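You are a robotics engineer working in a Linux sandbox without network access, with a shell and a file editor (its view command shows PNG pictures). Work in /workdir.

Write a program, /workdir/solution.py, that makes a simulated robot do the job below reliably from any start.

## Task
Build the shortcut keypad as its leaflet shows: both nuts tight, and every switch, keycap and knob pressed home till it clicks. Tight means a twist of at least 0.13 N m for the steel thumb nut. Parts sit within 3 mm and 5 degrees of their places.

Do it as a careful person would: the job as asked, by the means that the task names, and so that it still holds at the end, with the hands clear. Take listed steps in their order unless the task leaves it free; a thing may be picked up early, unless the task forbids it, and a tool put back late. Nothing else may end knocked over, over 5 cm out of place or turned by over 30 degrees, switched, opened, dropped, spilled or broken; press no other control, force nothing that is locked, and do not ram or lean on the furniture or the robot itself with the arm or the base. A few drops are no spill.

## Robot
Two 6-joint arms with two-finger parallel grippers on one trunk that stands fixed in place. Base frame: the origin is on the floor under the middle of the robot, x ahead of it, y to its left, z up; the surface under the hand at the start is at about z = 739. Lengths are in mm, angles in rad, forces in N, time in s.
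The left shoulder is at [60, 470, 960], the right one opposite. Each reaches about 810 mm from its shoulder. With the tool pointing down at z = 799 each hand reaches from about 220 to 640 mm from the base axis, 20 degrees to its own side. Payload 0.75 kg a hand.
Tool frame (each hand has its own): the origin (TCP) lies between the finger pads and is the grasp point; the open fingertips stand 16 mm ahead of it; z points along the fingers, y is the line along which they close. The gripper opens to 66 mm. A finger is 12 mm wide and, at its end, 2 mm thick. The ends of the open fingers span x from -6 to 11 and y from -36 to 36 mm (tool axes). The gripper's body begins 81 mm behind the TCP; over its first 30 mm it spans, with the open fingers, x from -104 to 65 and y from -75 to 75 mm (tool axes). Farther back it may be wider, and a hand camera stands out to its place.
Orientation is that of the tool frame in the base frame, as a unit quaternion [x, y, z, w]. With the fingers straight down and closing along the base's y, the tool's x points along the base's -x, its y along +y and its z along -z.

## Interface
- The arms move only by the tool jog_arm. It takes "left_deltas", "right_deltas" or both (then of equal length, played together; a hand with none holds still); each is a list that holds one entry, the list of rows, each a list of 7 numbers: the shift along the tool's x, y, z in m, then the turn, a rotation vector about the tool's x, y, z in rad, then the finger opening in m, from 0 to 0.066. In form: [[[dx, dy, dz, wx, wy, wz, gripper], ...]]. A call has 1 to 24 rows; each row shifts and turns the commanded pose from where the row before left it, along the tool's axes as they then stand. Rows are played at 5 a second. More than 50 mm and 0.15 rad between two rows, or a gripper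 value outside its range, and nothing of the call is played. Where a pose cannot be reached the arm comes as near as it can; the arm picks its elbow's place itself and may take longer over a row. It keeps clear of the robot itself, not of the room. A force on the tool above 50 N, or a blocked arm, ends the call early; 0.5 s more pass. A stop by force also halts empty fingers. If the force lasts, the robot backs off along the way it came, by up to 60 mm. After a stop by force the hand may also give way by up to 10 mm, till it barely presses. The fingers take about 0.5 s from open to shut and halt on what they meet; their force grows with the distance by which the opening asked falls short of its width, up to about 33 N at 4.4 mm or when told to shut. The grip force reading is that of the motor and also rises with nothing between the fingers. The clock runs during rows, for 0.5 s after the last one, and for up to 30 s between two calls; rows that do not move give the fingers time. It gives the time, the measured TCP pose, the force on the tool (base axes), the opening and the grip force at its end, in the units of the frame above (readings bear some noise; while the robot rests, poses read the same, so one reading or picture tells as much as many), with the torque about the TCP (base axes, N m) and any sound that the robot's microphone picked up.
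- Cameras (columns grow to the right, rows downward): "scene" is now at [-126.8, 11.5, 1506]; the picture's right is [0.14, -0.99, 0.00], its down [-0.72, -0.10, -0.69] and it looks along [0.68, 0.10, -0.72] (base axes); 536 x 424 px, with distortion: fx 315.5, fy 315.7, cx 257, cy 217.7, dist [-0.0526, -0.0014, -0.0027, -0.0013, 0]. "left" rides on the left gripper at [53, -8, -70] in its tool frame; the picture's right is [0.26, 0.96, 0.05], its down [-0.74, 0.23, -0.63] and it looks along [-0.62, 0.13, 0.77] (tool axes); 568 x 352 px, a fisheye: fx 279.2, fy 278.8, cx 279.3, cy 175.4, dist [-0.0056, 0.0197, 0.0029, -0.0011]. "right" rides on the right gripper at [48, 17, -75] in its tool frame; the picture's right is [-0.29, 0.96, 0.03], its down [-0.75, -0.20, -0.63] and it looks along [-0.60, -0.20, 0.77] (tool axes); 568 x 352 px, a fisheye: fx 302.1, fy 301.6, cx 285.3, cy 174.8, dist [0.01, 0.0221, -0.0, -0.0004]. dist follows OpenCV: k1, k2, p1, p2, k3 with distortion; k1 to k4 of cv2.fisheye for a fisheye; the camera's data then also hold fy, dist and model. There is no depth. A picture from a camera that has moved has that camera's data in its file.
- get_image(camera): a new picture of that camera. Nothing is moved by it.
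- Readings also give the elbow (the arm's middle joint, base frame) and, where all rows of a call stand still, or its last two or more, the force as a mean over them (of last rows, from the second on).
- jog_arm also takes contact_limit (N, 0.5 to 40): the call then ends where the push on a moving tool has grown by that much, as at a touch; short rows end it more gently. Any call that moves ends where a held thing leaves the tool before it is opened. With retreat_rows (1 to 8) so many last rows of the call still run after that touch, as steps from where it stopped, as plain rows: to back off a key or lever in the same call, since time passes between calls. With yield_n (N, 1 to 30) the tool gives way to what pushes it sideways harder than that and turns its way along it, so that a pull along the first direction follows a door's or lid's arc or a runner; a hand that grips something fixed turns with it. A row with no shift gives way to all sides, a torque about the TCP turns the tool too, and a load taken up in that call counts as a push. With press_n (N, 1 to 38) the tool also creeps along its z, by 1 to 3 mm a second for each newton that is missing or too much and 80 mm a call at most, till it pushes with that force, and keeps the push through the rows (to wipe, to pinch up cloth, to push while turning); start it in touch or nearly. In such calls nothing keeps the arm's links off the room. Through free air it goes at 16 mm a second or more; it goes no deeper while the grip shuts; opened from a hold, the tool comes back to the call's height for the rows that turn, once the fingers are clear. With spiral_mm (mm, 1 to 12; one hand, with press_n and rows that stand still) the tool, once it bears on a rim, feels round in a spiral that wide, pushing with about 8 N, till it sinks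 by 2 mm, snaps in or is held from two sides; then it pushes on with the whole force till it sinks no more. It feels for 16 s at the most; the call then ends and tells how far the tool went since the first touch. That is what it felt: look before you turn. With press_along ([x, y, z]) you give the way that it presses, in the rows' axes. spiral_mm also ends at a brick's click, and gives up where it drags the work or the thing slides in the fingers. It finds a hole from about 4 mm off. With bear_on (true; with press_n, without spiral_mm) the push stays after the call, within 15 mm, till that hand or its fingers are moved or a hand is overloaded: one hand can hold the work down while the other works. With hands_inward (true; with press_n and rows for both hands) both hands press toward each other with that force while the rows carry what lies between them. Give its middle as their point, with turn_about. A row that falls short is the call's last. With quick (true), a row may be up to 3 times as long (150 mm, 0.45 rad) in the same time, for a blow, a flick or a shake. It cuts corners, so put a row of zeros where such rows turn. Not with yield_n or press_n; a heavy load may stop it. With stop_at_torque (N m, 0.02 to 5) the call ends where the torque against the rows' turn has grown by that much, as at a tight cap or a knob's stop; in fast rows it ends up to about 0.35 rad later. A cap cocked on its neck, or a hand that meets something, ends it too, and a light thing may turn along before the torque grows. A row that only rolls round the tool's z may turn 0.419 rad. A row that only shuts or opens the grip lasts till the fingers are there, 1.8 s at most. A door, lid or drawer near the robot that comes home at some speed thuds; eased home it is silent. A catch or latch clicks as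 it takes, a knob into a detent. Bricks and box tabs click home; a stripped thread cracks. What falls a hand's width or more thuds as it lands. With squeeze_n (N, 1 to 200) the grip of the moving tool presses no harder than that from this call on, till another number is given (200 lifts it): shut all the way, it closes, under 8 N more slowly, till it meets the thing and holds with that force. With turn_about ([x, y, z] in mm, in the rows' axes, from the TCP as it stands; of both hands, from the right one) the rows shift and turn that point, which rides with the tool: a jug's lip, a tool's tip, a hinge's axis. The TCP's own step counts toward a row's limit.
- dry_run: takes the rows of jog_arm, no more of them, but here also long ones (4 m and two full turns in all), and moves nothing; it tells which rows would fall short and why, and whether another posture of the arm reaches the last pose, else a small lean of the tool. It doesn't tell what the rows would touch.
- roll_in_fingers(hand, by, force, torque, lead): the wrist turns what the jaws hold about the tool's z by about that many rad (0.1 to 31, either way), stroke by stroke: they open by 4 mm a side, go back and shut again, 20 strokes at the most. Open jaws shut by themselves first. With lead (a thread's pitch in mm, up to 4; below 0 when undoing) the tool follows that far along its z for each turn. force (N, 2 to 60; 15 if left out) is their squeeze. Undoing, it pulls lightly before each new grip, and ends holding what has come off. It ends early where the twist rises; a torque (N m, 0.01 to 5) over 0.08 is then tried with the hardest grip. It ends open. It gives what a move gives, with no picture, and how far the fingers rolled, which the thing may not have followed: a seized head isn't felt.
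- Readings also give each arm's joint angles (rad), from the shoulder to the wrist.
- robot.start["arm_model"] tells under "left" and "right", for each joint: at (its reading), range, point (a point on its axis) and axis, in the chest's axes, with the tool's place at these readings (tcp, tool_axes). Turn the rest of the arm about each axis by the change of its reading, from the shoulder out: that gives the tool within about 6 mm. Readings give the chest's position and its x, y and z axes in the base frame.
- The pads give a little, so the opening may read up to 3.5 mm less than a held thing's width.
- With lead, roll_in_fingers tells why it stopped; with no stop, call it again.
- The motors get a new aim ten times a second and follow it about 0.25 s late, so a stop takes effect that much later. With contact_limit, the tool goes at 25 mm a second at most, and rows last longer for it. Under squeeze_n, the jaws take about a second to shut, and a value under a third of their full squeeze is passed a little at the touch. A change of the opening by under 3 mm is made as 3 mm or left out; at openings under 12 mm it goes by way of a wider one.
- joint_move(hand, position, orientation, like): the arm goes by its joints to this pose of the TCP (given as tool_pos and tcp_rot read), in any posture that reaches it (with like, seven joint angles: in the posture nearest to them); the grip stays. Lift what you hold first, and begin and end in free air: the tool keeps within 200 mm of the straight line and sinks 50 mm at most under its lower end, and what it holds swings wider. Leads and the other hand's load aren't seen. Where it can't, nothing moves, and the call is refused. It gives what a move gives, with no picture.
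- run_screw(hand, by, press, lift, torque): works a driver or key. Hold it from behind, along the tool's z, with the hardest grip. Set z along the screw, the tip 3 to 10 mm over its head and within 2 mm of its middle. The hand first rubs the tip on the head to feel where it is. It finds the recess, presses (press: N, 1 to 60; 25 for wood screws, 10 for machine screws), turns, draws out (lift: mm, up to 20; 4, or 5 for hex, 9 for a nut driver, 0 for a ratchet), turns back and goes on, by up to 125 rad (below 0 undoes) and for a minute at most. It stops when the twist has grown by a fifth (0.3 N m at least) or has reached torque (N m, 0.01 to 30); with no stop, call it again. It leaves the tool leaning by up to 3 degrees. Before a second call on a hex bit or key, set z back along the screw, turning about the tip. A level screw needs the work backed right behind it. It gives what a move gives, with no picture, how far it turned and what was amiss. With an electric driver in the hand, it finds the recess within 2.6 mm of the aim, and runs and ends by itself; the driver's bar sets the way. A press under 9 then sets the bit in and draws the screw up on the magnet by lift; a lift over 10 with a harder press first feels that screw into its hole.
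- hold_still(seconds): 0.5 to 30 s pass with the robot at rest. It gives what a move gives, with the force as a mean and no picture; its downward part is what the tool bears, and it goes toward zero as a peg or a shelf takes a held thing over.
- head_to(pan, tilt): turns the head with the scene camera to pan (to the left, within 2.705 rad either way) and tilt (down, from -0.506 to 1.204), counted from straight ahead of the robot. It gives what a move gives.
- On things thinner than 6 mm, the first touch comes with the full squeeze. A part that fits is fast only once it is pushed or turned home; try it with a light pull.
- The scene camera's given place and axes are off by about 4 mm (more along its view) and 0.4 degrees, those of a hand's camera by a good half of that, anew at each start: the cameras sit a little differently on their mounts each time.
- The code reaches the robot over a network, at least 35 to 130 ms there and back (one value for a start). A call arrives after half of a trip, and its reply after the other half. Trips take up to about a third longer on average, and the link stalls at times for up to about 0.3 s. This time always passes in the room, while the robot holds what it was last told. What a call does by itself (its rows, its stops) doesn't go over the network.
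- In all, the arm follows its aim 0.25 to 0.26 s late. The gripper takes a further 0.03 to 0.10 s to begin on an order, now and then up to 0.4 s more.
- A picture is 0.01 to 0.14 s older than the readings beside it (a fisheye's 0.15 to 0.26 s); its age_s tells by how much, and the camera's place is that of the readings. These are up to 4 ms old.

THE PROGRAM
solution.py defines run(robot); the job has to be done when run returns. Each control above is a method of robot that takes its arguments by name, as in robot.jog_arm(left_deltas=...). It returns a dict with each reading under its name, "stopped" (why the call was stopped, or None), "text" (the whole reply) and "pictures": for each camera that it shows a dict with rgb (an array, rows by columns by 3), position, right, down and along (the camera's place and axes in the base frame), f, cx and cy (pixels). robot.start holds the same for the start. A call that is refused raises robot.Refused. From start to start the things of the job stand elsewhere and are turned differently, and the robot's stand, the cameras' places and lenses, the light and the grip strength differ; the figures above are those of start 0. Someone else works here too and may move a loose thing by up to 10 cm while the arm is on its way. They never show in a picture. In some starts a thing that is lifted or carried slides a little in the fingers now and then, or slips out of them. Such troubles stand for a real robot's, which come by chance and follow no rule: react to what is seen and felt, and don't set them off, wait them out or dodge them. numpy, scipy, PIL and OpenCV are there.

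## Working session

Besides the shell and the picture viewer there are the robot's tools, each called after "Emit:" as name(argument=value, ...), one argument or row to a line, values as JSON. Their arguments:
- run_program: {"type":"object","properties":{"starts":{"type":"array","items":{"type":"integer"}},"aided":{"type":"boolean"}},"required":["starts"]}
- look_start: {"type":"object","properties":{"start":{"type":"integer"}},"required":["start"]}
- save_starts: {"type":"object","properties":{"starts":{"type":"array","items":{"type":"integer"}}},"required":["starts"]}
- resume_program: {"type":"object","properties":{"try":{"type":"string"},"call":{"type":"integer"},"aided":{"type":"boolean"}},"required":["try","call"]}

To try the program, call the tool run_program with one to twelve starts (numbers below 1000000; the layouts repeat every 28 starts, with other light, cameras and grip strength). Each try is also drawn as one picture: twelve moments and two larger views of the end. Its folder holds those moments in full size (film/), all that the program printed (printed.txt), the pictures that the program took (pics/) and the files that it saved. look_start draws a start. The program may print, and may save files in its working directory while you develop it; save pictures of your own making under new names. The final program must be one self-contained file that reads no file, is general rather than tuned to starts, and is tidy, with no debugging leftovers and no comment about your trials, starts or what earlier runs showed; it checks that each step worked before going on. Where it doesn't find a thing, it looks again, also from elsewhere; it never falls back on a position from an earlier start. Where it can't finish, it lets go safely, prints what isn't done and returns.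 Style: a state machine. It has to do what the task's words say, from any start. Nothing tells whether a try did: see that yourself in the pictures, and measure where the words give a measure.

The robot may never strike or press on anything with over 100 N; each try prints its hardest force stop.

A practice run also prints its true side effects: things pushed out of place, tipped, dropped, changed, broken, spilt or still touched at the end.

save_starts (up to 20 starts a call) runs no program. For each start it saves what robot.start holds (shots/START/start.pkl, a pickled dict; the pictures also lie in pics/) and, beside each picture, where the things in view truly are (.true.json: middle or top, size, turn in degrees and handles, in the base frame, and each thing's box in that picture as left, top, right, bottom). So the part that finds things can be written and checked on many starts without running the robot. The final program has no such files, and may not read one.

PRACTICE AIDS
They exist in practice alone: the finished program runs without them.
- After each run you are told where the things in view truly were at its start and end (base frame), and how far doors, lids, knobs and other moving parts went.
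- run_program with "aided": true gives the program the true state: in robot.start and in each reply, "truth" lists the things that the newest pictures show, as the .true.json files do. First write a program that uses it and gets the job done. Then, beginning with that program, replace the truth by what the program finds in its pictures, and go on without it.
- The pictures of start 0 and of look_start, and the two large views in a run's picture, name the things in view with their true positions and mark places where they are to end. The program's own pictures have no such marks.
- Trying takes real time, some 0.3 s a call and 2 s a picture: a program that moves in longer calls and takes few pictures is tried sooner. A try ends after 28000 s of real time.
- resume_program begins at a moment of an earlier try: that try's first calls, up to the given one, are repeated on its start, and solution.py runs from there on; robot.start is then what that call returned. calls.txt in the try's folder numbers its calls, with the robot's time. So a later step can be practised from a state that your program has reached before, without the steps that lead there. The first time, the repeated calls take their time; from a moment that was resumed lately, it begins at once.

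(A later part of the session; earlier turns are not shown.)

```bash
cd /workdir && ls && wc -l src/*.py && cat dev/rp.py && cat dev/smoke.py && cat dev/full.py && cat dev/mk.sh
```

```text
__pycache__
dev
pics
runs
shots
solution.py
src
src_old
start0
tmp
   133 src/a_geometry.py
   352 src/b_arm.py
    98 src/c_shapes.py
   140 src/d_parts.py
   190 src/e_vision.py
    41 src/e_vision2.py
   124 src/f_things.py
   213 src/f_world.py
   238 src/g_cell.py
   614 src/h_job.py
  2143 total
# offline replay: feeds recorded replies to a saved job state (valid while the calls' kinds stay the same)
exec(open('/workdir/dev/off.py').read())
for _f in ('rec','harness'): exec(compile(open(f'/workdir/dev/{_f}.py').read(),_f,'exec'))
class Done(Exception): pass
_RECS={}
def calls_of(run):
    if run not in _RECS: _RECS.clear(); _RECS[run]={r['n']:(n,kw,r) for n,kw,r in load_rec(run,False) if isinstance(r,dict)}
    return _RECS[run]
class Replay:
    class Refused(Exception): pass
    def __init__(s,run,n): s.C=calls_of(run); s.n=n; s.t=0; s.truth=None; s.fits=[]
    def put(s,name,kw,r): s.fits.append((kw,r))
    def __getattr__(s,name):
        if name.startswith('__'): raise AttributeError(name)
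        def f(**kw):
            s.n+=1; n,_,r=s.C[s.n]
            if n!=name: raise Done((s.n,n,name))
            s.t=r.get('t',s.t); s.truth=r.get('truth') or s.truth
            return {**r,'pictures':{k:{**c,'rgb':cv2.imdecode(c['png'],1)} for k,c in r['pictures'].items()}}
        return f
def replay(run,call,tag='*'):
    global ROBOT,OUT,JOB
    ROBOT=Replay(run,call); OUT=sys.stdout if os.environ.get("V") else open(os.devnull,"w"); JOB=load_state(run,call,tag); return JOB
def view_at(job,n):
    C=ROBOT.C; arm=next(a for a in job.cell.arms if a.side==C[n][1]['camera']); m=max(k for k in C if k<n and C[k][0]=='jog_arm')
    arm.note(C[m][2]); ROBOT.n=n-1; return job.cell.look(arm)
def states(run,tag): return sorted(int(f.split('_')[-1-len(tag.split('_'))]) for f in glob.glob(f'/workdir/runs/{run}/dbg/state_*[0-9]_{tag}.pkl'))
def survey_views(run,k=0):
    a=states(run,'SURVEY')[k]; b=min(n for n in states(run,'CHOOSE') if n>a); j=replay(run,b,'CHOOSE'); C=ROBOT.C
    V=[]
    for n in range(a+1,b+1):
        if C[n][0]=='get_image': V.append(view_at(j,n)); V[-1].n=n
    return j,V
def upgrade(j):
    r=j.room
    if getattr(r,'modem',None) is None: r.note_leaflet(r.leaflet,r.leaflet_width)
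    return j
# runs every saved kind of state once against a loose replay; only crashes matter
exec(open('/workdir/dev/rp.py').read())
def loose(s,name):
    if name.startswith('__'): raise AttributeError(name)
    def f(**kw):
        c=[n for n in s.C if n>s.n and s.C[n][0]==name and s.C[n][1].get('camera')==kw.get('camera')]
        if not c: raise Done()
        nxt=s.C.get(s.n+1)
        if name=='jog_arm' and nxt[0]!=name: n=max(n for n in s.C if n<=s.n and s.C[n][0]==name)
        else: n=s.n=c[0]
        r=s.C[n][2]
        return {**r,'pictures':{k:{**c,'rgb':cv2.imdecode(c['png'],1)} for k,c in r['pictures'].items()}}
    return f
Replay.__getattr__=loose
run=sys.argv[1]
for st in State:
    L=states(run,st.name)
    if st.name=='SURVEY' and len(sys.argv)<3: continue
    for n in sorted(set(L[:1]+L[len(L)//4:][:1]+L[-1:])):
        j=upgrade(replay(run,n,st.name)); s=st; out=[]
        try:
            for _ in range(3):
                s=getattr(j,s.name.lower())(); out.append(s and s.name)
                if s in (None,State.SURVEY): break
        except (Trouble,Done) as e: out.append(str(e))
        except Exception: out.append(traceback.format_exc())
        builtins.print(st.name,n,j.step,*out)


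SKIPPED=[]
def until(j):
    if j.state is State.CHOOSE and j.step.setbacks>=6 and j.step in j.steps or j.state is State.CHECK and j.step.setbacks>=5:
        if j.step.kind in BOARDS or len(SKIPPED)>=3: return True
        SKIPPED.append(j.step); log('!! SKIP',j.step); j.steps.remove(j.step)
        if j.step.kind is SWITCH: j.steps=[s for s in j.steps if not (s.kind is KEYCAP and s.number==j.step.number)]
        j.step=j.steps[0] if j.steps else j.step
        return State.CHOOSE
def run(robot):
    drive(Job(begin(robot)), until)
#!/bin/bash
cd /workdir; cat src/*.py dev/rec.py dev/harness.py "$@" > solution.py; python3 -m py_compile solution.py
```

```bash
cd /workdir && cat src/h_job.py
```

```text
# ---------------------------------------------------------------- planning

LEANS = np.arange(-0.7, 0.85, 0.1)
TIGHT = 0.13       # N m


def grasps(lie, scale, to_fit):
    """The tool's poses in a part's frame with which it can be taken as it lies, each with its cost."""
    leans = [0.0] if to_fit and lie.kind is NUT else LEANS
    skews = [0.0] if to_fit or lie.symmetry == ROUND else (0.0, 0.4, -0.4, 0.8, -0.8)
    tapered = lie.stands and lie.kind in COLOURED       # then leaning fingers touch it with their lower corners
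    for skew, hold, lean in itertools.product(skews, lie.holds, leans):
        corner = np.clip(10 * lean, -3.5, 3.5) * tapered
        yield (0.8 * abs(lean) * to_fit + 2.5 * abs(skew) + norm(hold[:2, 3]) / 400,
               resized(hold, scale) @ placed(hand(skew, lean), PINCH + [corner, 0, 0], (4 - abs(corner)) * abs(np.sin(lean)) * UP))


def resting_places(lie, scale, spots, taker):
    """The poses in which a part can be put down, each with its cost. A tipped one is best taken again from its side."""
    for (cost, rest), (rank, spot) in itertools.product(lie.righted(), enumerate(spots)):
        for at in turned(pose(position=spot), ROUND):
            target = at @ resized(rest, scale)
            yield cost + 0.05 * rank + 0.7 * abs(target[:2, 2] @ unit(spot - taker.chain.shoulder)[:2]), target


def plan_carry(cell, arm, lie, frame, targets, on_keypad):
    """The cheapest way for an arm to bring a part from its frame to one of the targets: cost, arm, source, grasp, target."""
    room, kind, scale = cell.room, lie.kind, cell.estimate.scale
    hull = hand_points(opening_for(kind))
    sources = [turn @ resized(lie.pose, scale) for turn in turned(frame, lie.symmetry)]
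    best = (np.inf, arm, None, None, None)

    def cost(tool, on_bench):
        strain = arm.chain.strain(tool) + 0.5 * np.arccos(np.clip(-tool[2, 2], -1, 1)) ** 2
        if strain == np.inf:
            return strain
        if on_bench:
            return strain + room.hindrance(tool, hull) + cell.blocked_near(tool)
        if kind is NUT:
            strain += 0.1 * abs(arm.chain.unfold(tool)[2] - 2.2)
        return strain + (room.intrusion(apply(tool, hull)) / 8) ** 2

    for holding, grasp in grasps(lie, scale, on_keypad):
        taking, source = cheapest((holding + cost(source @ grasp, True), source) for source in sources)
        if taking < best[0]:
            putting, target = cheapest((cost(target @ grasp, not on_keypad) + extra, target) for extra, target in targets)
            best = cheapest([best, (taking + putting, arm, source, grasp, target)])
    return best


def opening_for(kind):
    return min(kind.width + 13, WIDE)


def plan_pull(cell, arm, pegs, floor, goal):
    """The cheapest way for an arm to hold the keypad by one of these pegs on its way: cost, arm, the tool's pose on the keypad."""
    keypad, hull, options = cell.keypad, hand_points(22), []
    for peg, yaw, lean in itertools.product(pegs, spaced(0.6, 0.2), np.arange(0.1, 0.86, 0.05)):
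        bearing = heading(keypad.at(*peg)[:3, 3] - arm.chain.shoulder) - yaw_of(keypad.pose)
        hold = placed(hand(bearing + yaw, lean), PINCH + [2, 0, 0], np.r_[peg, floor + 0.5 + 3 * np.sin(lean)] * keypad.scale)
        options.append((lean + sum(arm.chain.strain(tool) + cell.room.intrusion(apply(tool, hull)) / 10
                                   for tool in (keypad.pose @ hold, goal @ hold)), arm, hold))
    return cheapest(options)


def plan_keypad(cell, parts):
    """The best place for the keypad that it can be slid to, the area that it sweeps, and the parts in its way."""
    room, frame = cell.room, cell.keypad.pose
    blocked = room.cluttered.copy()
    for board in cell.boards.values():
        room.paint(blocked, cell.outline(board.pose, 12), 1)
    room.paint(blocked, cell.outline(frame, 7), 0)
    askew, options = wrap(np.pi / 2 - yaw_of(frame), np.pi), []
    for x, y, turn in itertools.product(range(-140, 50, 10), range(-160, 170, 10), (0, askew)):
        goal = level(frame[:3, 3] + [x, y, 0], yaw_of(frame) + turn)
        studs = apply(goal, np.c_[STUDS, [0, 0]] * cell.estimate.scale)
        cost = room.intrusion(studs + 150 * UP, 110) / 10 + max(0.0, 380 - goal[0, 3]) / 50
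        for arm, stud in zip(cell.arms, sorted(studs, key=lambda stud: -stud[1])):
            to_stud, to_middle = norm((np.array([stud, goal[:3, 3]]) - arm.chain.shoulder)[:, :2]) - arm.chain.reach
            cost += max(0.0, to_stud + 45) / 40 + max(0.0, to_stud + 22) / 5 + max(0.0, to_middle) / 120
        swept, in_way = np.vstack([cell.outline(frame, 4), cell.outline(goal, 26)]), []
        if x or y or turn:
            hull = cv2.convexHull(swept[:, :2].astype(np.float32))
            in_way = [part for part in parts if cv2.pointPolygonTest(hull, part.position[:2].tolist(), True) > -8]
            cost += 0.3 + np.hypot(x, y) / 1000 + 0.1 * abs(turn) + 0.2 * len(in_way)
        options.append((cost, goal, swept, in_way))
    best = (np.inf,)
    for cost, goal, swept, in_way in sorted(options, key=lambda option: option[0]):
        if cost < best[0]:
            path = room.paint(0 * blocked, np.vstack([cell.outline(frame, 0), cell.outline(goal, 6)]), 1)
            best = cheapest([best, (cost + cv2.sumElems(path * blocked)[0] / 60, goal, swept, in_way)])
    return best[1:]


# ---------------------------------------------------------------- the job

class State(enum.Enum):
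    LOOK_ROUND = enum.auto()
    SURVEY = enum.auto()
    CHOOSE = enum.auto()
    MAKE_ROOM = enum.auto()
    SLIDE = enum.auto()
    FIND = enum.auto()
    PLAN = enum.auto()
    PICK = enum.auto()
    SET_DOWN = enum.auto()
    CARRY = enum.auto()
    THREAD = enum.auto()
    SEAT = enum.auto()
    START_THREAD = enum.auto()
    TIGHTEN = enum.auto()
    ROCK = enum.auto()
    PRESS = enum.auto()
    PUSH_HOME = enum.auto()
    CHECK = enum.auto()
    TICK_OFF = enum.auto()
    RECOVER = enum.auto()
    FINISH = enum.auto()


class Step:
    """One part that has to go to one place."""

    def __init__(self, kind, number):
        self.kind, self.number, self.place = kind, number, kind.places[number]
        self.setbacks, self.pushes, self.placed, self.fast = 0, 0, False, kind in BOARDS

    @property
    def tolerance(self):
        """How unlike its part a thing may look and still be tried; it grows while nothing better is found."""
        return 0.85 + 0.11 * self.setbacks

    def __str__(self):
        return self.kind.name + (f" {self.number + 1}" if len(self.kind.places) > 1 else "")


class Job:
    """The state machine. Each state is the method of its name, which gives the next state."""

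    PATIENCE = 10

    def __init__(self, robot):
        self.cell = Cell(robot)
        self.keypad, self.room = self.cell.keypad, self.cell.room
        self.steps = [Step(kind, number) for kind in BOARDS + SMALL_PARTS for number in range(len(kind.places))]
        self.step = self.steps[0]       # the step whose part is being handled
        self.fitted = []                # the small parts' steps that are done
        self.state = State.LOOK_ROUND
        self.arm = self.thing = self.sighting = self.grasp = self.source = self.target = None
        self.goal = self.kept_free = self.placed_for = None
        self.direct = False

    def run(self):
        while self.state:
            try:
                self.state = getattr(self, self.state.name.lower())()
            except (Trouble, self.cell.robot.Refused, ValueError, cv2.error) as trouble:
                print(f"{self.step}: {trouble}")
                self.step.setbacks += 1
                self.state = self.state and (State.RECOVER if self.step.setbacks < self.PATIENCE + 3 else State.FINISH)

    def loose_parts(self):
        """Which sighting is the part of which step."""
        steps, sightings = [step for step in self.steps if step.kind in SMALL_PARTS], self.cell.sightings
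        costs = [[self.unlike(sighting, step) + norm(sighting.position - self.keypad.at(*step.place)[:3, 3]) / 5000
                  for sighting in sightings] + [step.tolerance + 0.3] * len(steps) for step in steps]
        return {steps[i]: sightings[j] for i, j in zip(*linear_sum_assignment(costs)) if j < len(sightings)}

    def unlike(self, sighting, step):
        """How unlikely it is that this is the loose part for that step."""
        fitted = [self.keypad.at(*done.place)[:3, 3] for done in self.fitted if done.kind in (step.kind, sighting.best.lie.kind)]
        return sighting.unlike(step) + 9 * any(map(sighting.is_at, fitted)) + 0.2 * sum(map(sighting.is_at, self.cell.misses))

    def seat_pose(self, height):
        """The tool's pose with which the held part is over its place, at this height."""
        return self.keypad.at(*self.step.place, height) @ self.target @ inverse(self.thing.frame)

    def height_of(self, point):
        return apply(inverse(self.keypad.pose), point)[2] / self.keypad.scale

    def holding(self):
        return self.arm.opening == 0 and -5 < self.arm.gap - self.step.kind.width * self.keypad.scale < (2.5 if self.direct else 9)

    def look_at_seat(self):
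        if not self.holding():
            raise Trouble("it has slipped")
        self.cell.look_at_work(self.arm, self.thing)

    def let_go(self, rise=35.0):
        self.arm.grip(self.arm.gap + 7)
        self.thing.relocate(self.thing.pose, [1, 1, 1, 0.02, 0.02, 0.01])
        self.arm.move(raised(self.arm.tool, rise), step=10, free=False)

    def note_obstacles(self):
        cell, keypad = self.cell, self.keypad
        tops = [circle(8, KNOB.rim, *at) for at in SHAFTS] + [circle(5, NUT.rim, *at) for at in STUDS]
        tops += [square(step.kind.width, step.kind.home + step.kind.height, *step.place) for step in self.fitted]
        self.room.set_known([cell.outline(keypad.pose, 2, 18), cell.outline(keypad.pose, -4, PLATE_TOP - 1)]
                            + [apply(keypad.pose, top * keypad.scale) for top in tops]
                            + [cell.outline(board.pose, -2, 8) for board in cell.boards.values() if board is not self.thing]
                            + [circle(25, 15) + part.position for part in self.loose_parts().values() if part is not self.sighting])

    def look_round(self):
        self.cell.look_from_above()
        return State.SURVEY

    def survey(self):
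        cell = self.cell
        cell.survey(self.step.kind in SMALL_PARTS)
        self.room.discount([cell.outline(thing.pose, 9) for thing in (self.keypad, *cell.boards.values())]
                           + [circle(36, 0) + part.position for part in self.loose_parts().values()])
        return State.CHOOSE

    def choose(self):
        if not self.steps or self.step.setbacks >= self.PATIENCE and self.step in self.steps:
            return State.FINISH
        self.step, self.kept_free = self.steps[0], None
        return State.MAKE_ROOM if self.step.kind in (CIRCUIT_BOARD, NUT) and self.placed_for is not self.step.kind else State.FIND

    def make_room(self):
        """The keypad has to stand where both arms reach it; parts in its way are put aside first."""
        frame, parts = self.keypad.pose, self.loose_parts()
        self.goal, swept, in_way = plan_keypad(self.cell, parts.values())
        near = max(norm((frame[:3, 3] - arm.chain.shoulder)[:2]) for arm in self.cell.arms) < 660
        if norm(self.goal - frame).max() < 0.02 or near and self.step.kind in BOARDS:
            self.placed_for = self.step.kind
            return State.FIND
        if not in_way:
            return State.SLIDE
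        self.step, self.kept_free = next(step for step in parts if parts[step] in in_way), swept
        return State.FIND

    def slide(self):
        """The hands slide the keypad over the bench by its studs; if they can't reach both, one takes a post in its middle."""
        cell, keypad, bare = self.cell, self.keypad, CIRCUIT_BOARD in self.cell.boards
        pulls = [plan_pull(cell, arm, [stud], CIRCUIT_BOARD.home if bare else PLATE_TOP, self.goal)
                 for arm, stud in zip(cell.arms, sorted(STUDS, key=lambda stud: -keypad.at(*stud)[1, 3]))]
        if any(cost > 8 for cost, _, _ in pulls):
            pegs, floor = (POSTS[:4], BASE_TOP) if bare else (SHAFTS, PLATE_TOP + 4)
            pulls = [cheapest(plan_pull(cell, arm, pegs, floor, self.goal) for arm in cell.arms)]
        if pulls[0][0] == np.inf:
            raise Trouble("no hand gets at the keypad")
        arms, holds = list(zip(*pulls))[1:]
        cell.park(arms[0].partner)
        for arm, hold in zip(arms, holds):
            cell.go(arm, raised(keypad.pose @ hold, 25), opening=22)
            cell.look_at_work(arm)
            arm.move(keypad.pose @ hold, step=8, free=False)
            arm.settle(keypad.pose @ hold, PINCH, 1.0, 0.8, 4)
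            arm.grip(0)
        start, count = keypad.pose, 18
        shift, turn = self.goal[:3, 3] - start[:3, 3], wrap(yaw_of(self.goal) - yaw_of(start))
        path = [level(start[:3, 3] + share * shift, yaw_of(start) + share * turn) for share in np.arange(1, count + 1) / count]
        arms[0].jog(*([row for aim in arm.aims_along(frame @ hold for frame in path)[0] for row in arm.rows_to(aim, 0)]
                      for arm, hold in zip(arms, holds)))
        for arm in arms:
            arm.grip(22)
            arm.move(cell.cruising(arm, arm.tool), step=12, free=False)
        keypad.frame = self.goal
        keypad.loosen(8 * cell.NUDGE)
        cell.locate(keypad)
        if norm(keypad.pose[:3, 3] - self.goal[:3, 3]) > 15:
            raise Trouble("the keypad did not come along")
        return State.CHOOSE

    def find(self):
        """Looks closely at the part. Colours are told apart best once all parts of the kind have been seen."""
        if self.step.kind in BOARDS:
            self.cell.locate(self.cell.boards[self.step.kind])
            return State.PLAN
        inspected, alike = [], {step for step in self.steps if step.kind is self.step.kind}
        while (sighting := (parts := self.loose_parts()).get(self.step)) and len(inspected) < 6:
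            if sighting in inspected:
                doubtful = self.unlike(sighting, self.step) > self.step.tolerance
                if doubtful or alike - set(parts) and self.step.kind in COLOURED and not self.step.setbacks:
                    break
                self.sighting = sighting
                return State.PLAN
            inspected.append(self.cell.inspect(sighting.position))
        self.step.setbacks += 1.5
        return State.SURVEY

    def plan(self):
        """A part goes straight to its place if it can; else it is first set down upright where that is easy."""
        cell, step, kind = self.cell, self.step, self.step.kind
        if kind in BOARDS:
            self.thing, self.sighting = cell.boards[kind], None
            lie, frame = kind.lies[0], self.thing.pose
        else:
            self.thing = cell.part
            lie, frame = self.sighting.matches[kind].lie, self.sighting.matches[kind].frame
< truncated lines 292-328 >
...p, 0.5), step=8, free=False)
        correct()
        tool = thing.pose @ self.grasp
        if arm.miss(tool, PINCH)[2] > -8:
            arm.settle(tool, aside=1.2, height=0.9, tries=8, across=0.4 if kind is SWITCH else 1.2)
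        if norm(arm.miss(tool, PINCH)[:3]) > 2.8:
            cell.blocked.append(tool)
            raise Trouble("the hand does not get down to it")
        self.source, frame = thing.pose, inverse(arm.tool) @ thing.pose
        arm.grip(0)
        if not self.holding():
            cell.misses.append(thing.pose[:3, 3])
            raise Trouble("the fingers missed it")
        thing.relocate(shifted(frame, [0, -apply(frame, self.grasp[:3, 3])[1], 0]), [0.8, 0.8, 0.8, 0.025, 0.025, 0.025], arm)
        if self.sighting:
            cell.forget(self.sighting.position)
        arm.move(raised(arm.tool, 25), step=10, free=False)
        if kind in SMALL_PARTS:
            cell.look_at_work(arm, thing, False)
        return State.CARRY if self.direct else State.SET_DOWN

    def set_down(self):
        cell, arm, thing = self.cell, self.arm, self.thing
        cell.travel(arm, raised(self.target @ inverse(thing.frame), 15))
        cell.look_at_work(arm, thing, False)
        tool, point = self.target @ inverse(thing.frame), thing.frame[:3, 3]
        arm.move(raised(tool, 3), step=5)
        arm.peck(tool, point, 3)
        arm.settle(raised(arm.tool, 0.8), point, 1.5, 0.5, 3)       # let go under load, it would be flicked over
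        position = thing.pose[:3, 3]
        self.let_go()
        if self.step.kind in SMALL_PARTS:
            cell.inspect(position)
        self.step.setbacks += 0.5
        return State.RECOVER if self.target is self.source else State.CHOOSE

    def viewing_shift(self):
        """How far beside its place a board is best held for the camera to see the keypad past it."""
        arm, keypad, hull, view = self.arm, self.keypad, hand_points(WIDE), self.cell.look_at_work(self.arm, self.thing, False)

        def cost(shift):
            tool = arm.chain.pulled_in(shifted(self.seat_pose(self.step.kind.rim + 20), shift))
            shown = view.share_shown(inverse(tool @ arm.mount) @ keypad.pose, keypad.shape.points * keypad.scale)
            return (min(arm.chain.strain(tool), 3) + self.room.intrusion(apply(tool, hull)) + norm(shift) / 30) / 20 - shown

        return min((keypad.pose[:3, 1] * across for across in spaced(60, 20)), key=cost)

    def carry(self):
        cell, arm, kind = self.cell, self.arm, self.step.kind
        aside = self.viewing_shift() if kind in BOARDS else 0
        cell.travel(arm, shifted(self.seat_pose(kind.rim + 26), aside))
        cell.look_at_work(arm, self.thing)
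        arm.move(shifted(self.seat_pose(kind.rim + (18 if kind in BOARDS else 9)), aside), step=12)
        self.look_at_seat()
        return State.THREAD if kind in BOARDS else State.START_THREAD if kind is NUT else State.SEAT

    def thread(self):
        """Brings a board's holes onto the studs, the one that the camera sees first."""
        cell, arm, board, keypad, kind = self.cell, self.arm, self.thing, self.keypad, self.step.kind
        near, far = sorted(STUDS, key=lambda stud: apply(board.frame, np.r_[stud, 0])[0])
        hole = np.r_[near, 0] * keypad.scale

        def over(height):
            dip = pose(rot([0, 0.022 * np.sign(near[0]), 0]))
            return keypad.at(*near, height) @ dip @ pose(position=-hole) @ inverse(board.frame)

        def height(stud):
            return self.height_of(board.at(*stud)[:3, 3])

        arm.move(over(kind.rim + 16), step=12)
        arm.settle(over(kind.rim + 16), apply(board.frame, hole), 1.5, 4.0, 3)
        arm.move(over(kind.rim + 5), step=6)
        arm.settle(over(kind.rim + 5), apply(board.frame, hole), 0.7, 3.0, 4)
        for attempt in range(6):
            cell.look_at_work(arm, board, False)
            way = (-1) ** attempt
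            if height(near) > kind.rim - 1.8:
                arm.feel_about(over(kind.rim), apply(board.frame, hole), 3 + 0.3 * attempt, 0.014, 0.012 * way)
            elif height(far) > kind.rim - 2.5:
                arm.feel_about(raised(arm.tool, kind.rim - height(far)), PINCH, 2, 0.004, 0, 0.035 * way)
            else:
                break
        else:
            raise Trouble("it does not go onto the studs")
        keypad.frame = level(np.r_[board.pose[:2, 3], keypad.frame[2, 3]], yaw_of(board.pose))
        arm.move(self.seat_pose(kind.home), step=2, free=False)
        self.step.placed = True
        self.let_go(60)
        keypad.loosen(4 * cell.NUDGE)
        return State.CHECK

    def seat_by_touch(self, touch):
        """The tool's pose on the rim, where the held part seemed to be at this height: that tells the depth that the camera can't."""
        arm, rim = self.arm, self.step.kind.rim
        sight = unit(arm.tool[:3, :3] @ (self.thing.frame[:3, 3] - arm.mount[:3, 3]))
        return shifted(self.seat_pose(touch), np.clip(rim - touch, -3, 3) * sight * [0.8, 0.8, 0])

    def seat(self):
        """Touches down beside the seat, then feels for it until the part sinks deeper than there."""
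        arm, kind = self.arm, self.step.kind
        point, arm.clicked = self.thing.frame[:3, 3], False
        highest = kind.rim + (1.5 if kind is SWITCH else 6)       # any higher, a switch stands on its peg

        def height(joints):
            return min(self.height_of(apply(arm.true_forward(joints)[0], point)), highest)

        for beside in ([0, 3.2, 0], [0, -3.6, 0], [3.6, 0, 0]):
            arm.peck(shifted(self.seat_pose(kind.rim), self.keypad.pose[:3, :3] @ beside), point, 5 if kind is SWITCH else 3)
            on_rim, bias = arm.joints, np.zeros(3)
            for attempt in range(5):
                self.look_at_seat()
                on_rim = max(on_rim, arm.joints, key=height)
                target, sunk = self.seat_by_touch(height(on_rim)), height(on_rim) - height(arm.joints)
                if arm.clicked or sunk > 1.15 and norm(arm.miss(target, point)[:2]) < 2:
                    self.step.placed = True
                    return State.ROCK if kind is SWITCH and sunk < 2.8 and not arm.clicked else State.PRESS
                arm.peck(shifted(target, bias), point, 3)
                bias[:2] = np.clip(bias[:2] + 0.6 * arm.miss(target, point)[:2], -3, 3)
                if height(on_rim) - height(arm.joints) < 1.8 and self.holding():
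                    arm.feel_about(target, point, 3, 0.010, 0.008 * (-1) ** attempt)
            arm.move(raised(arm.tool, 10), step=5, free=False)
        raise Trouble("it does not sink into its seat")

    def rock(self):
        """A switch that stays high stands on its peg; tilting it brings the peg over the circuit board's hole."""
        self.arm.rock(apply(self.thing.frame, 4.5 * UP), 0.13, 7)
        return State.PRESS

    def press_till_click(self, point, most):
        arm, start, force = self.arm, self.arm.tool, 2
        while not arm.clicked and force < most and arm.force < 43 + 2 * self.step.setbacks and norm(arm.miss(start, point)[:2]) < 5:
            force += 6 if force < 26 else 4
            arm.press(point, force - 2, force)
        arm.press(point, *np.geomspace(force, 1, 4)[1:])

    def press(self):
        self.press_till_click(self.thing.frame[:3, 3], 26)
        self.let_go()
        return State.CHECK

    def fingertips_on(self, arm, spot, leans):
        """Sets the shut fingertips on a spot of the keypad, and gives their point that touches it."""
        hull, position = hand_points(0), self.keypad.at(*spot)[:3, 3]
        bearing = heading(position - arm.chain.shoulder)
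        tools = [(lean, placed(hand(bearing + yaw, lean), PINCH, position)) for yaw in spaced(0.8, 0.4) for lean in leans]
        _, lean, tool = cheapest((arm.chain.strain(tool) + 0.8 * lean + self.room.intrusion(apply(tool, hull)), lean, tool)
                                 for lean, tool in tools)
        self.cell.go(arm, raised(tool, 14), opening=0)
        self.cell.look_at_work(arm)
        point = PINCH + [min(25 * lean, 4.5), 0, 0]
        tool = placed(tool[:3, :3], point, self.keypad.at(*spot)[:3, 3])
        arm.move(raised(tool, 3), step=6)
        arm.settle(raised(tool, 3), point, 0.8, 1.5)
        arm.peck(tool, point, 3)
        return point

    def push_home(self):
        """Pushes the part down with the shut fingertips; a switch is rocked first, so that its peg finds the board's hole."""
        arm = self.arm = self.cell.nearest_arm(self.thing.pose[:3, 3])
        top, arm.clicked = self.height_of(self.thing.pose[:3, 3]) + self.step.kind.height, False
        self.cell.park(arm.partner)
        point = self.fingertips_on(arm, (*self.step.place, top), np.arange(0, 0.8, 0.1))
        if self.step.kind is SWITCH:
            arm.feel_about(arm.tool, point, 4, 0.008, 0.008)
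        self.press_till_click(point, 42)
        arm.move(raised(arm.tool, 35), step=10, free=False)
        if not arm.clicked:
            self.step.pushes += 1
            self.step.placed = self.step.pushes % 2 == 1       # after every second push in vain it is taken out again
            raise Trouble("it did not click")
        return State.TICK_OFF

    def start_thread(self):
        """Feels the nut onto its stud and gives it a first turn. It may catch at once, so it is not taken away again."""
        arm, point = self.arm, self.thing.frame[:3, 3]
        target, self.step.placed = self.seat_pose(NUT.rim), True
        for attempt in range(5):
            arm.peck(target, point, 3)
            arm.feel_about(target, point, 3, 0.010, 0.008 * (-1) ** attempt)
            self.cell.look_at_work(arm, self.thing)
            target = self.seat_by_touch(self.height_of(self.thing.pose[:3, 3]) + 0.7)
            if norm(arm.miss(target, point)[:2]) < 1.1 + 0.3 * attempt:
                break
        arm.roll(arm.roll_left)
        self.let_go()
        return State.CHECK

    def tighten(self):
        """Runs the nut down stroke by stroke, while the other hand keeps the keypad from turning along."""
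        cell, keypad, place = self.cell, self.keypad, self.step.place
        arm = self.arm = cell.nearest_arm(keypad.at(*place)[:3, 3])
        point, height = np.array([1.0, 0.0, PINCH[2]]), self.height_of(self.thing.pose[:3, 3])
        turn = hand(heading(keypad.at(*place)[:3, 3] - arm.chain.shoulder) + ROLL)
        rolled, firm = 0.0, 0

        def hold():
            return placed(turn, point, keypad.at(*place, max(height - 0.08 * rolled, NUT.home) + 2.2)[:3, 3])

        cell.park(arm)
        arm.partner.press(self.fingertips_on(arm.partner, (-0.72 * place[0], 6, PLATE_TOP), np.arange(0.4, 0.8, 0.1)), 6, 14)
        cell.go(arm, raised(hold(), 18), opening=26)
        cell.look_at_work(arm)
        arm.move(hold(), step=8)
        while firm < 4 and rolled < 55:
            stride = 0.2 if firm else 0.4 if arm.twist > 0.1 or height < NUT.home + 1.5 else 0.8
            if arm.opening == 0 and arm.roll_left < stride - 0.2:
                arm.grip(26)
                arm.roll(arm.roll_left - 2 * ROLL)
            if arm.opening:
                arm.settle(hold(), point, 1.0, 1.0, 4)
                arm.grip(0)
            if not self.holding():
                raise Trouble("the fingers have come off it")
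            arm.roll(stride)
            rolled += stride
            firm += sum(arm.twist > twist for twist in (TIGHT + 0.04, TIGHT + 0.11))
            self.step.fast = firm >= 3
        arm.grip(26)
        for each in (arm, arm.partner):
            each.move(cell.cruising(each, each.tool), step=10, free=False)
        if not self.step.fast:
            raise Trouble("it does not get tight")
        return State.CHECK

    def check(self):
        """A part that has clicked is home; for the others two looks tell whether they sit at their place."""
        cell, keypad, thing, step, kind = self.cell, self.keypad, self.thing, self.step, self.step.kind
        if self.arm.clicked and kind in (SWITCH, KEYCAP, KNOB):
            return State.TICK_OFF
        highest = kind.home if step.fast else kind.rim - 1.5
        bare, place = keypad.shape, np.r_[step.place, np.clip(self.height_of(thing.pose[:3, 3]), kind.home, highest)]
        views = [cell.view_of(keypad.at(*place)[:3, 3], 190 if kind in BOARDS else 150, turn, 0.1, arm=self.arm)
                 for turn in (-0.6, 0.6)]
        keypad.shape, thing.shape = union(bare, kind.shape.at(*place)), kind.shape.behind(bare.at(*-place))
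        seen = [keypad.watch(view, cell.NUDGE, support=0.4, in_view=0.1) for view in views]
        thing.relocate(keypad.at(*place), [1.0, 1.0, 2.5, 0.03, 0.03, 0.03])
        seen += [thing.track(view, 0.4) for view in views]
        keypad.shape, thing.shape = bare, kind.shape
        corners = thing.scale * kind.shape.points
        misses = apply(inverse(keypad.at(*place)) @ thing.pose, corners) - corners
        if sum(seen) < 3 or norm(misses / [2.5, 2.5, 5]).max() > 1:
            step.placed, step.fast = False, kind in BOARDS
            raise Trouble("it does not sit at its place")
        return State.TICK_OFF if step.fast else State.TIGHTEN if kind is NUT else State.PUSH_HOME

    def tick_off(self):
        step, kind = self.step, self.step.kind
        self.keypad.shape = union(self.keypad.shape, kind.shape.at(*step.place, kind.home))
        self.steps.remove(step)
        if not self.cell.boards.pop(kind, None):
            self.fitted.append(step)
        return State.SURVEY if kind is PLATE else State.CHOOSE

    def recover(self):
        """Frees the hands and makes sure of the keypad; a part that is still held goes back to where it lay."""
        cell, held = self.cell, self.thing and self.thing.holder and self.holding() and not self.step.placed
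        for arm in cell.arms:
            if not (held and arm is self.arm):
                arm.grip(max(arm.opening, arm.gap + 7))
            arm.move(cell.cruising(arm, arm.tool), step=10, free=False)
        if held:
            self.target = self.source if self.direct else self.target
            return State.SET_DOWN
        if self.thing and self.thing.holder:
            self.thing.relocate(self.thing.pose, cell.SLIP)
        if len(cell.palettes) < 2:
            return State.LOOK_ROUND
        cell.locate(self.keypad)
        self.placed_for = None
        if self.step.placed:
            return State.CHECK if self.step in self.steps else State.CHOOSE
        if self.sighting and self.sighting not in cell.sightings:
            self.sighting = None
            cell.inspect(self.thing.pose[:3, 3])
        return State.CHOOSE

    def finish(self):
        if self.steps:
            print("Not done:", ", ".join(map(str, self.steps)))
        self.state = None
        for arm in self.cell.arms:
            arm.grip(max(arm.opening, arm.gap + 7))
            self.cell.park(arm)


def run(robot):
    Job(robot).run()
```

```bash
cd /workdir && sed -n 288,332p src/h_job.py; cat src/g_cell.py
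```

```text
            lie, frame = kind.lies[0], self.thing.pose
        else:
            self.thing = cell.part
            lie, frame = self.sighting.matches[kind].lie, self.sighting.matches[kind].frame
            if frame[2, 3] < self.room.bench + 3:
                frame = raised(frame, 0.7 * (self.room.bench - frame[2, 3]))
        self.note_obstacles()
        seat, options = self.keypad.at(*step.place, kind.rim), []
        for arm in cell.arms:
            if self.kept_free is None and lie.stands:
                options.append((*plan_carry(cell, arm, lie, frame, [(0.0, at) for at in turned(seat, kind.symmetry)], True), True))
        fitter = cell.nearest_arm(seat[:3, 3])
        for arm in cell.arms:
            detour = (0.9 if kind is SWITCH else 0.45) + (0.5 if arm is fitter else 1.0) * step.setbacks
            if kind in SMALL_PARTS and min((option[0] for option in options), default=np.inf) > detour:
                targets = resting_places(lie, cell.estimate.scale, self.room.free_spots(arm, fitter, self.kept_free), fitter)
                cost, *way = plan_carry(cell, arm, lie, frame, list(targets), False)
                options.append((cost + detour, *way, False))
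        cost, self.arm, source, self.grasp, target, self.direct = cheapest(options)
        if cost > 12:
            raise Trouble("no hand gets at it")
        self.target = inverse(seat) @ target if self.direct else target
        if kind in SMALL_PARTS:
            self.thing.shape = kind.shape
            self.thing.relocate(source, [1.5, 1.5, 2.0, 0.003, 0.003, 0.05 * (kind.symmetry != ROUND) + 0.001])
        return State.PICK

    def pick(self):
        cell, arm, thing, kind = self.cell, self.arm, self.thing, self.step.kind

        def correct():
            return thing.watch(cell.look(arm), [0.3, 0.3, 0.2, 0, 0, 0], support=0.4, in_view=0.2)

        cell.travel(arm, raised(thing.pose @ self.grasp, 45), opening=opening_for(kind))
        seen = correct()
        arm.move(raised(thing.pose @ self.grasp, 22), step=12)
        if not correct() and not seen:
            cell.misses.append(thing.pose[:3, 3])
            raise Trouble("it is no longer there")
        arm.settle(raised(thing.pose @ self.grasp, 22), aside=2.0, height=4.0, tries=3)
        arm.move(raised(thing.pose @ self.grasp, 0.5), step=8, free=False)
        correct()
        tool = thing.pose @ self.grasp
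        if arm.miss(tool, PINCH)[2] > -8:
            arm.settle(tool, aside=1.2, height=0.9, tries=8, across=0.4 if kind is SWITCH else 1.2)
# ---------------------------------------------------------------- the robot at its bench

class Cell:
    """The robot, what it knows of its workplace, and how it gets about there."""

    CRUISE = 72.0      # the fingertips' height over the bench on their way
    NUDGE = np.array([0.5, 0.5, 0.0, 0.0, 0.0, 0.005])          # what a touch may do to the keypad
    SLIP = np.array([0.3, 0.3, 0.3, 0.015, 0.015, 0.012])       # and to a thing in the fingers

    def __init__(self, robot):
        self.robot = robot
        self.estimate = Estimate()
        self.arms = [Arm(robot, side, self.estimate) for side in ("left", "right")]
        self.arms[1].partner, self.arms[0].partner = self.arms
        self.room = Room()
        self.keypad = Thing(base_shape(), pose(), self.estimate, np.ones(6))
        self.boards = {kind: Thing(kind.shape, pose(), self.estimate, np.ones(6)) for kind in BOARDS}
        self.part = Thing(None, pose(), self.estimate, np.ones(6))
        self.palettes, self.sightings, self.surveys = {}, [], 0
        self.blocked = []       # poses that a hand could not get down to
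        self.misses = []        # places where a hand found nothing to take

    # getting about

    def nearest_arm(self, point):
        return min(self.arms, key=lambda arm: norm(point - arm.chain.shoulder))

    def blocked_near(self, tool):
        return sum(norm(pose_vector(inverse(other) @ tool) / [15, 15, 15, 0.5, 0.5, 0.5]) < 1 for other in self.blocked)

    def cruising(self, arm, tool):
        return arm.chain.pulled_in(raised(tool, max(0.0, self.room.bench + self.CRUISE - apply(tool, PINCH)[2])))

    def go(self, arm, target, **options):
        """Goes up, across and down, by way of the open middle of the bench where the straight way is too tight."""
        start, end, hull = self.cruising(arm, arm.tool), self.cruising(arm, target), hand_points(WIDE)
        out, back = (arm.chain.pulled_in(shifted(tool, [np.clip(tool[0, 3], 320, 440) - tool[0, 3], 0, 0]))
                     for tool in (start, end))

        def along(route):
            return [tool for leg in zip([start] + route, route) for tool in arm.chain.between(*leg, 25)]

        route = min(([end], [out, end], [back, end], [out, back, end]),
                    key=lambda route: sum(self.room.intrusion(apply(tool, hull), 25) ** 2 for tool in along(route)[:-1]))
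        for board in self.boards.values():
            if board.holder is arm:     # it is kept level
                route = [pose(rot(swing_between((tool @ board.frame)[:3, 2], UP)) @ tool[:3, :3], tool[:3, 3]) for tool in along(route)]
        arm.move(start, *route, target, **options)

    def park(self, arm):
        home = pose(hand(0.0), [320, arm.chain.sign * 440, 900])
        if norm(arm.tool[:3, 3] - home[:3, 3]) > 60:
            self.go(arm, home, step=40) if self.room.bench else arm.move(home, step=40)

    def travel(self, arm, target, **options):
        self.park(arm.partner)
        self.go(arm, target, **options)

    # looking

    def look(self, arm):
        picture = self.robot.get_image(camera=arm.side)["pictures"][arm.side]
        arm.note_picture(picture)
        view = View(picture, arm)
        for sections in (FINGERTIP, FINGER_SHANK, FINGER_ROOT):
            for points in np.split(finger_pair(arm.gap, sections).points, 2):
                view.cover(apply(inverse(arm.mount), points))
        return view

    def view_of(self, point, distance, turn=0.0, lean=-0.1, slant=0.3, arm=None):
        """Looks at a point through the clear part of the picture, with the hand about as turned and leant as asked."""
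        options, hull = [], hand_points(WIDE)
        arm = arm or self.nearest_arm(point)
        eye, bearing = arm.mount[:3, 3], heading(point - arm.chain.shoulder)
        for yaw, more, farther in itertools.product(spaced(2.0, 0.4), np.arange(-0.4, 0.9, 0.08), (0.0, 0.4, 0.8)):
            ray = unit(np.array([-np.tan(slant + farther / 2), eye[1] / (eye[2] - PINCH[2]), 1]))
            tool = placed(hand(bearing + turn + yaw, lean + more), eye + distance * (1 + farther) * ray, point)
            strain = arm.chain.strain(tool)
            if strain < np.inf:
                cost = 0.3 * strain + abs(more) + 0.2 * abs(yaw) + 2 * farther + self.room.intrusion(apply(tool, hull), 25) / 10
                options.append((cost, tool))
        if not options:
            raise Trouble("a place is too far off to look at")
        self.travel(arm, self.cruising(arm, cheapest(options)[1]), opening=WIDE, step=35)
        return self.look(arm)

    def look_from_above(self):
        """Finds the big things with the head's camera, and with their help the errors of the arms."""
        for arm in self.arms:
            self.park(arm)
        self.robot.head_to(pan=0.0, tilt=0.9)
        picture = self.robot.get_image(camera="scene")["pictures"]["scene"]
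        for thing, frame in zip((self.boards[CIRCUIT_BOARD], self.keypad, self.boards[PLATE]), find_boards(picture)):
            tilt = 1e-4 if thing is self.keypad else 0.05
            thing.relocate(frame, [12, 10, 10, tilt, tilt, 0.05])
        self.room.bench = BENCH
        self.room.note_leaflet(*find_leaflet(picture, BENCH))
        for arm in self.arms:
            self.calibrate(arm)
        self.room.note_leaflet(*find_leaflet(picture, self.room.bench))

    def calibrate(self, arm):
        """Looks at a board and at the base with the wrist bent many ways, which shows the errors of the joints."""
        board = min(self.boards.values(), key=lambda thing: norm(thing.pose[:3, 3] - arm.chain.shoulder))
        poses = ((board, 0, 0, 0), (board, 0.9, 0, 0.4), (board, 2.2, 0.3, 0), (board, 1.2, -0.3, 0), (board, -1.2, 0, -0.4),
                 (board, -2.3, 0.1, 0.3), (self.keypad, -0.7, 0.2, 0), (self.keypad, 0.7, 0.3, 0))
        views = []
        for thing, roll, lean, side in poses:
            point = thing.pose[:3, 3]
            turn = rot_z(heading(point - arm.chain.shoulder)) @ rot([side, -lean, 0]) @ hand(roll)
            tool = self.cruising(arm, placed(turn, [-30, 0, 120], point))
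            while self.room.intrusion(apply(tool, hand_points(WIDE)), 35) > 0 and tool[0, 3] > 400:
                tool = shifted(tool, [-10, 0, 0])
            if arm.chain.strain(shifted(tool, -10 * unit(arm.chain.to_wrist(tool)))) < np.inf:
                self.travel(arm, tool, step=35)
                views.append(self.look(arm))
                self.track_big_things(views[-1])
        self.find_fingertips(View({**views[-1].lens, "rgb": np.mean([view.lens["rgb"] for view in views], 0)}, arm))

    def find_fingertips(self, view):
        """Sees where the fingertips are, in the mean of a hand's pictures: there nothing else has edges."""
        tips = finger_pair(view.arm.gap, FINGERTIP).outline_from(view.arm.mount[:3, 3], FINGERTIP[0][0] + 0.5)
        if not Thing(tips, pose(), self.estimate, [0.15, 0.15, 0.3, 0.002, 0.002, 0.002], view.arm, False).track(view):
            raise Trouble("a camera does not show its fingertips")

    def track_big_things(self, view):
        for thing in sorted((self.keypad, *self.boards.values()), key=lambda thing: norm(thing.in_camera(view)[:3, 3])):
            if norm(thing.in_camera(view)[:3, 3]) < 380:
                if thing.lead < 0.8:
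                    thing.face_likelier_way(view)
                thing.track(view)
        self.room.bench = self.keypad.frame[2, 3] - FEET

    def read_leaflet(self, arm):
        """Reads the keys' colours off the leaflet, and finds more nearly where it stands."""
        room = self.room
        for bearing in (0.0, -0.3 * arm.chain.sign, 0.2 * arm.chain.sign):
            guess = room.leaflet @ pose(position=DRAWING_PLACE * room.leaflet_width)
            view = self.view_of(guess[:3, 3], 230, bearing - heading(guess[:3, 3] - arm.chain.shoulder), 0.2, 0.75, arm)
            _, (fit,) = follow([view], drawing_shape(), guess, DRAWING_SCALE * room.leaflet_width, 80, spaced(0.06, 0.03),
                               [5, 5, 15, 0.03, 0.03, 0.03], sizes=1 + spaced(0.12, 0.03))
            if fit.support > 0.45 and fit.in_view > 0.9:
                self.palettes[arm] = Palette(view, fit.pose)
                return view
        raise Trouble("the leaflet can't be read")

    def survey(self, thorough):
        """Looks the bench over for parts, each time from other places; if thorough, also for tipped ones and on the keypad."""
        room, views, number = self.room, [], self.surveys
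        aside, turn = ([0, 0], [25, 50], [-25, -50])[number % 3], (0.0, 0.8, -0.8, 1.6)[number % 4]
        self.surveys += 1
        for row, y in enumerate((-360, -180, 0, 180, 360)):
            for x in (250, 350, 450, 550, 660)[::(-1) ** row]:
                views.append(self.view_of(np.array([x + aside[0], y + aside[1], room.bench]), 240, turn))
                self.track_big_things(views[-1])
            if row % 2 and views[-1].arm not in self.palettes:
                views.append(self.read_leaflet(views[-1].arm))
        if number == 0:
            self.place_fixtures(views)
        spots = [np.r_[spot, room.bench] for spot in room.map(views)]
        spots = [spot for spot in spots if self.is_open(spot)]
        if thorough and not self.boards:
            spots += [self.keypad.at(x, y, PLATE_TOP)[:3, 3] for x in spaced(96, 24) for y in spaced(20, 20)]
        found = [Sighting(views, spot, self.estimate.scale, self.palettes, thorough) for spot in spots]
        earlier, self.sightings = [sighting for sighting in self.sightings if sighting.doubt < 1.05], []
        for sighting in sorted(found + earlier, key=lambda sighting: sighting.doubt + 0.7 * (sighting in earlier)):
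            if sighting.doubt < 1.6 and not any(other.is_at(sighting.position) for other in self.sightings):
                self.sightings.append(sighting)

    def place_fixtures(self, views):
        """Finds more nearly where the leaflet stands, and the modem beside it."""
        def find(shape, guess, *limits):
            best = sorted(views, key=lambda view: view.share_shown(inverse(view.camera) @ guess, shape.points), reverse=True)
            return follow(best[:6], shape, guess, 1.0, *limits)[0]

        room, (length, width, height) = self.room, MODEM_SIZE
        sheet = mark(oblong(room.leaflet_width, 300, 0, y=150), 6)
        room.note_leaflet(find(sheet.part(sheet.points[:, 1] < 160), room.leaflet, 35, spaced(0.02, 0.02),
                               [10, 10, 10, 0.003, 0.03, 0.02], 4.0), room.leaflet_width)
        room.modem = find(solid(oblong(length, width, 0), oblong(length, width, height), step=4), room.modem, 50,
                          spaced(0.06, 0.03), [10, 10, 2, 0.003, 0.003, 0.03], 2.0)

    def covers(self, thing, spot):
        return (np.abs(apply(inverse(thing.pose), spot)[:2]) < self.estimate.scale * np.array([112, 28])).all()

    def is_open(self, spot):
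        """Whether a loose part can lie there in the open."""
        covered = any(self.covers(thing, spot) for thing in (self.keypad, *self.boards.values()))
        near = norm(spot - self.nearest_arm(spot).chain.shoulder) < 790 and abs(spot[1]) < 520
        return near and not covered and self.room.intrusion(spot[None] + 9 * UP, -10) == 0

    def inspect(self, position):
        """Takes a close look at what lies there, from above and from two sides."""
        lowest, highest = (SWITCH.home, KEYCAP.rim) if self.covers(self.keypad, position) else (0, 3)
        spot = np.r_[position[:2], np.clip(position[2], self.room.bench + lowest, self.room.bench + highest)]
        views = [self.view_of(spot + 8 * UP, 160, turn, lean) for turn, lean in ((-1.1, 0.25), (0.0, -0.2), (1.1, 0.25))]
        sighting = Sighting(views, spot, self.estimate.scale, self.palettes, True, True)
        self.forget(position)
        self.forget(sighting.position)
        self.sightings.append(sighting)
        return sighting

    def forget(self, position):
        self.sightings = [sighting for sighting in self.sightings if not sighting.is_at(position)]

    def locate(self, thing):
        """Finds the keypad or a board again: someone may have moved it, or it may have slipped and lean on something."""
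        guesses, doubt = [thing.pose], np.array([35, 35, 0.3, 1e-4, 1e-4, 0.3])
        if thing is not self.keypad:
            rest = level([*thing.pose[:2, 3], self.room.bench + 12], yaw_of(thing.pose))
            guesses, doubt = [rest @ pose(rot([tilt, 0, 0])) for tilt in spaced(0.25, 0.25)], doubt + [0, 0, 12, 0.12, 0.06, 0]
        for turn in (0.0, 0.8, -0.8):
            view = self.view_of(guesses[0][:3, 3], 260, turn)
            if not turn and thing.watch(view, self.NUDGE):
                return
            if thing.seek(view, guesses, doubt):
                thing.watch(self.view_of(thing.pose[:3, 3], 220, turn + 0.7), self.NUDGE)
                return
        thing.relocate(guesses[0], self.NUDGE + 1e-4)
        raise Trouble("a big part is not to be found")

    def look_at_work(self, arm, held=None, keypad=True):
        """Sees how the held thing sits in the fingers, and where the keypad is."""
        view = self.look(arm)
        if held is self.part and held.last_seen:
            held.watch_for_slip(view, self.SLIP)
        elif held:
            held.watch(view, self.SLIP, support=0.4, in_view=0.15)
        if held:
            view.cover(apply(held.in_camera(view), held.shape.points))
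        if keypad and not self.keypad.watch(view, self.NUDGE, support=0.4, in_view=0.05):
            raise Trouble("the keypad is not where it was")
        return view

    def outline(self, frame, margin, height=0.0):
        return apply(frame, oblong(236 * self.estimate.scale + 2 * margin, 68 * self.estimate.scale + 2 * margin, height))
```

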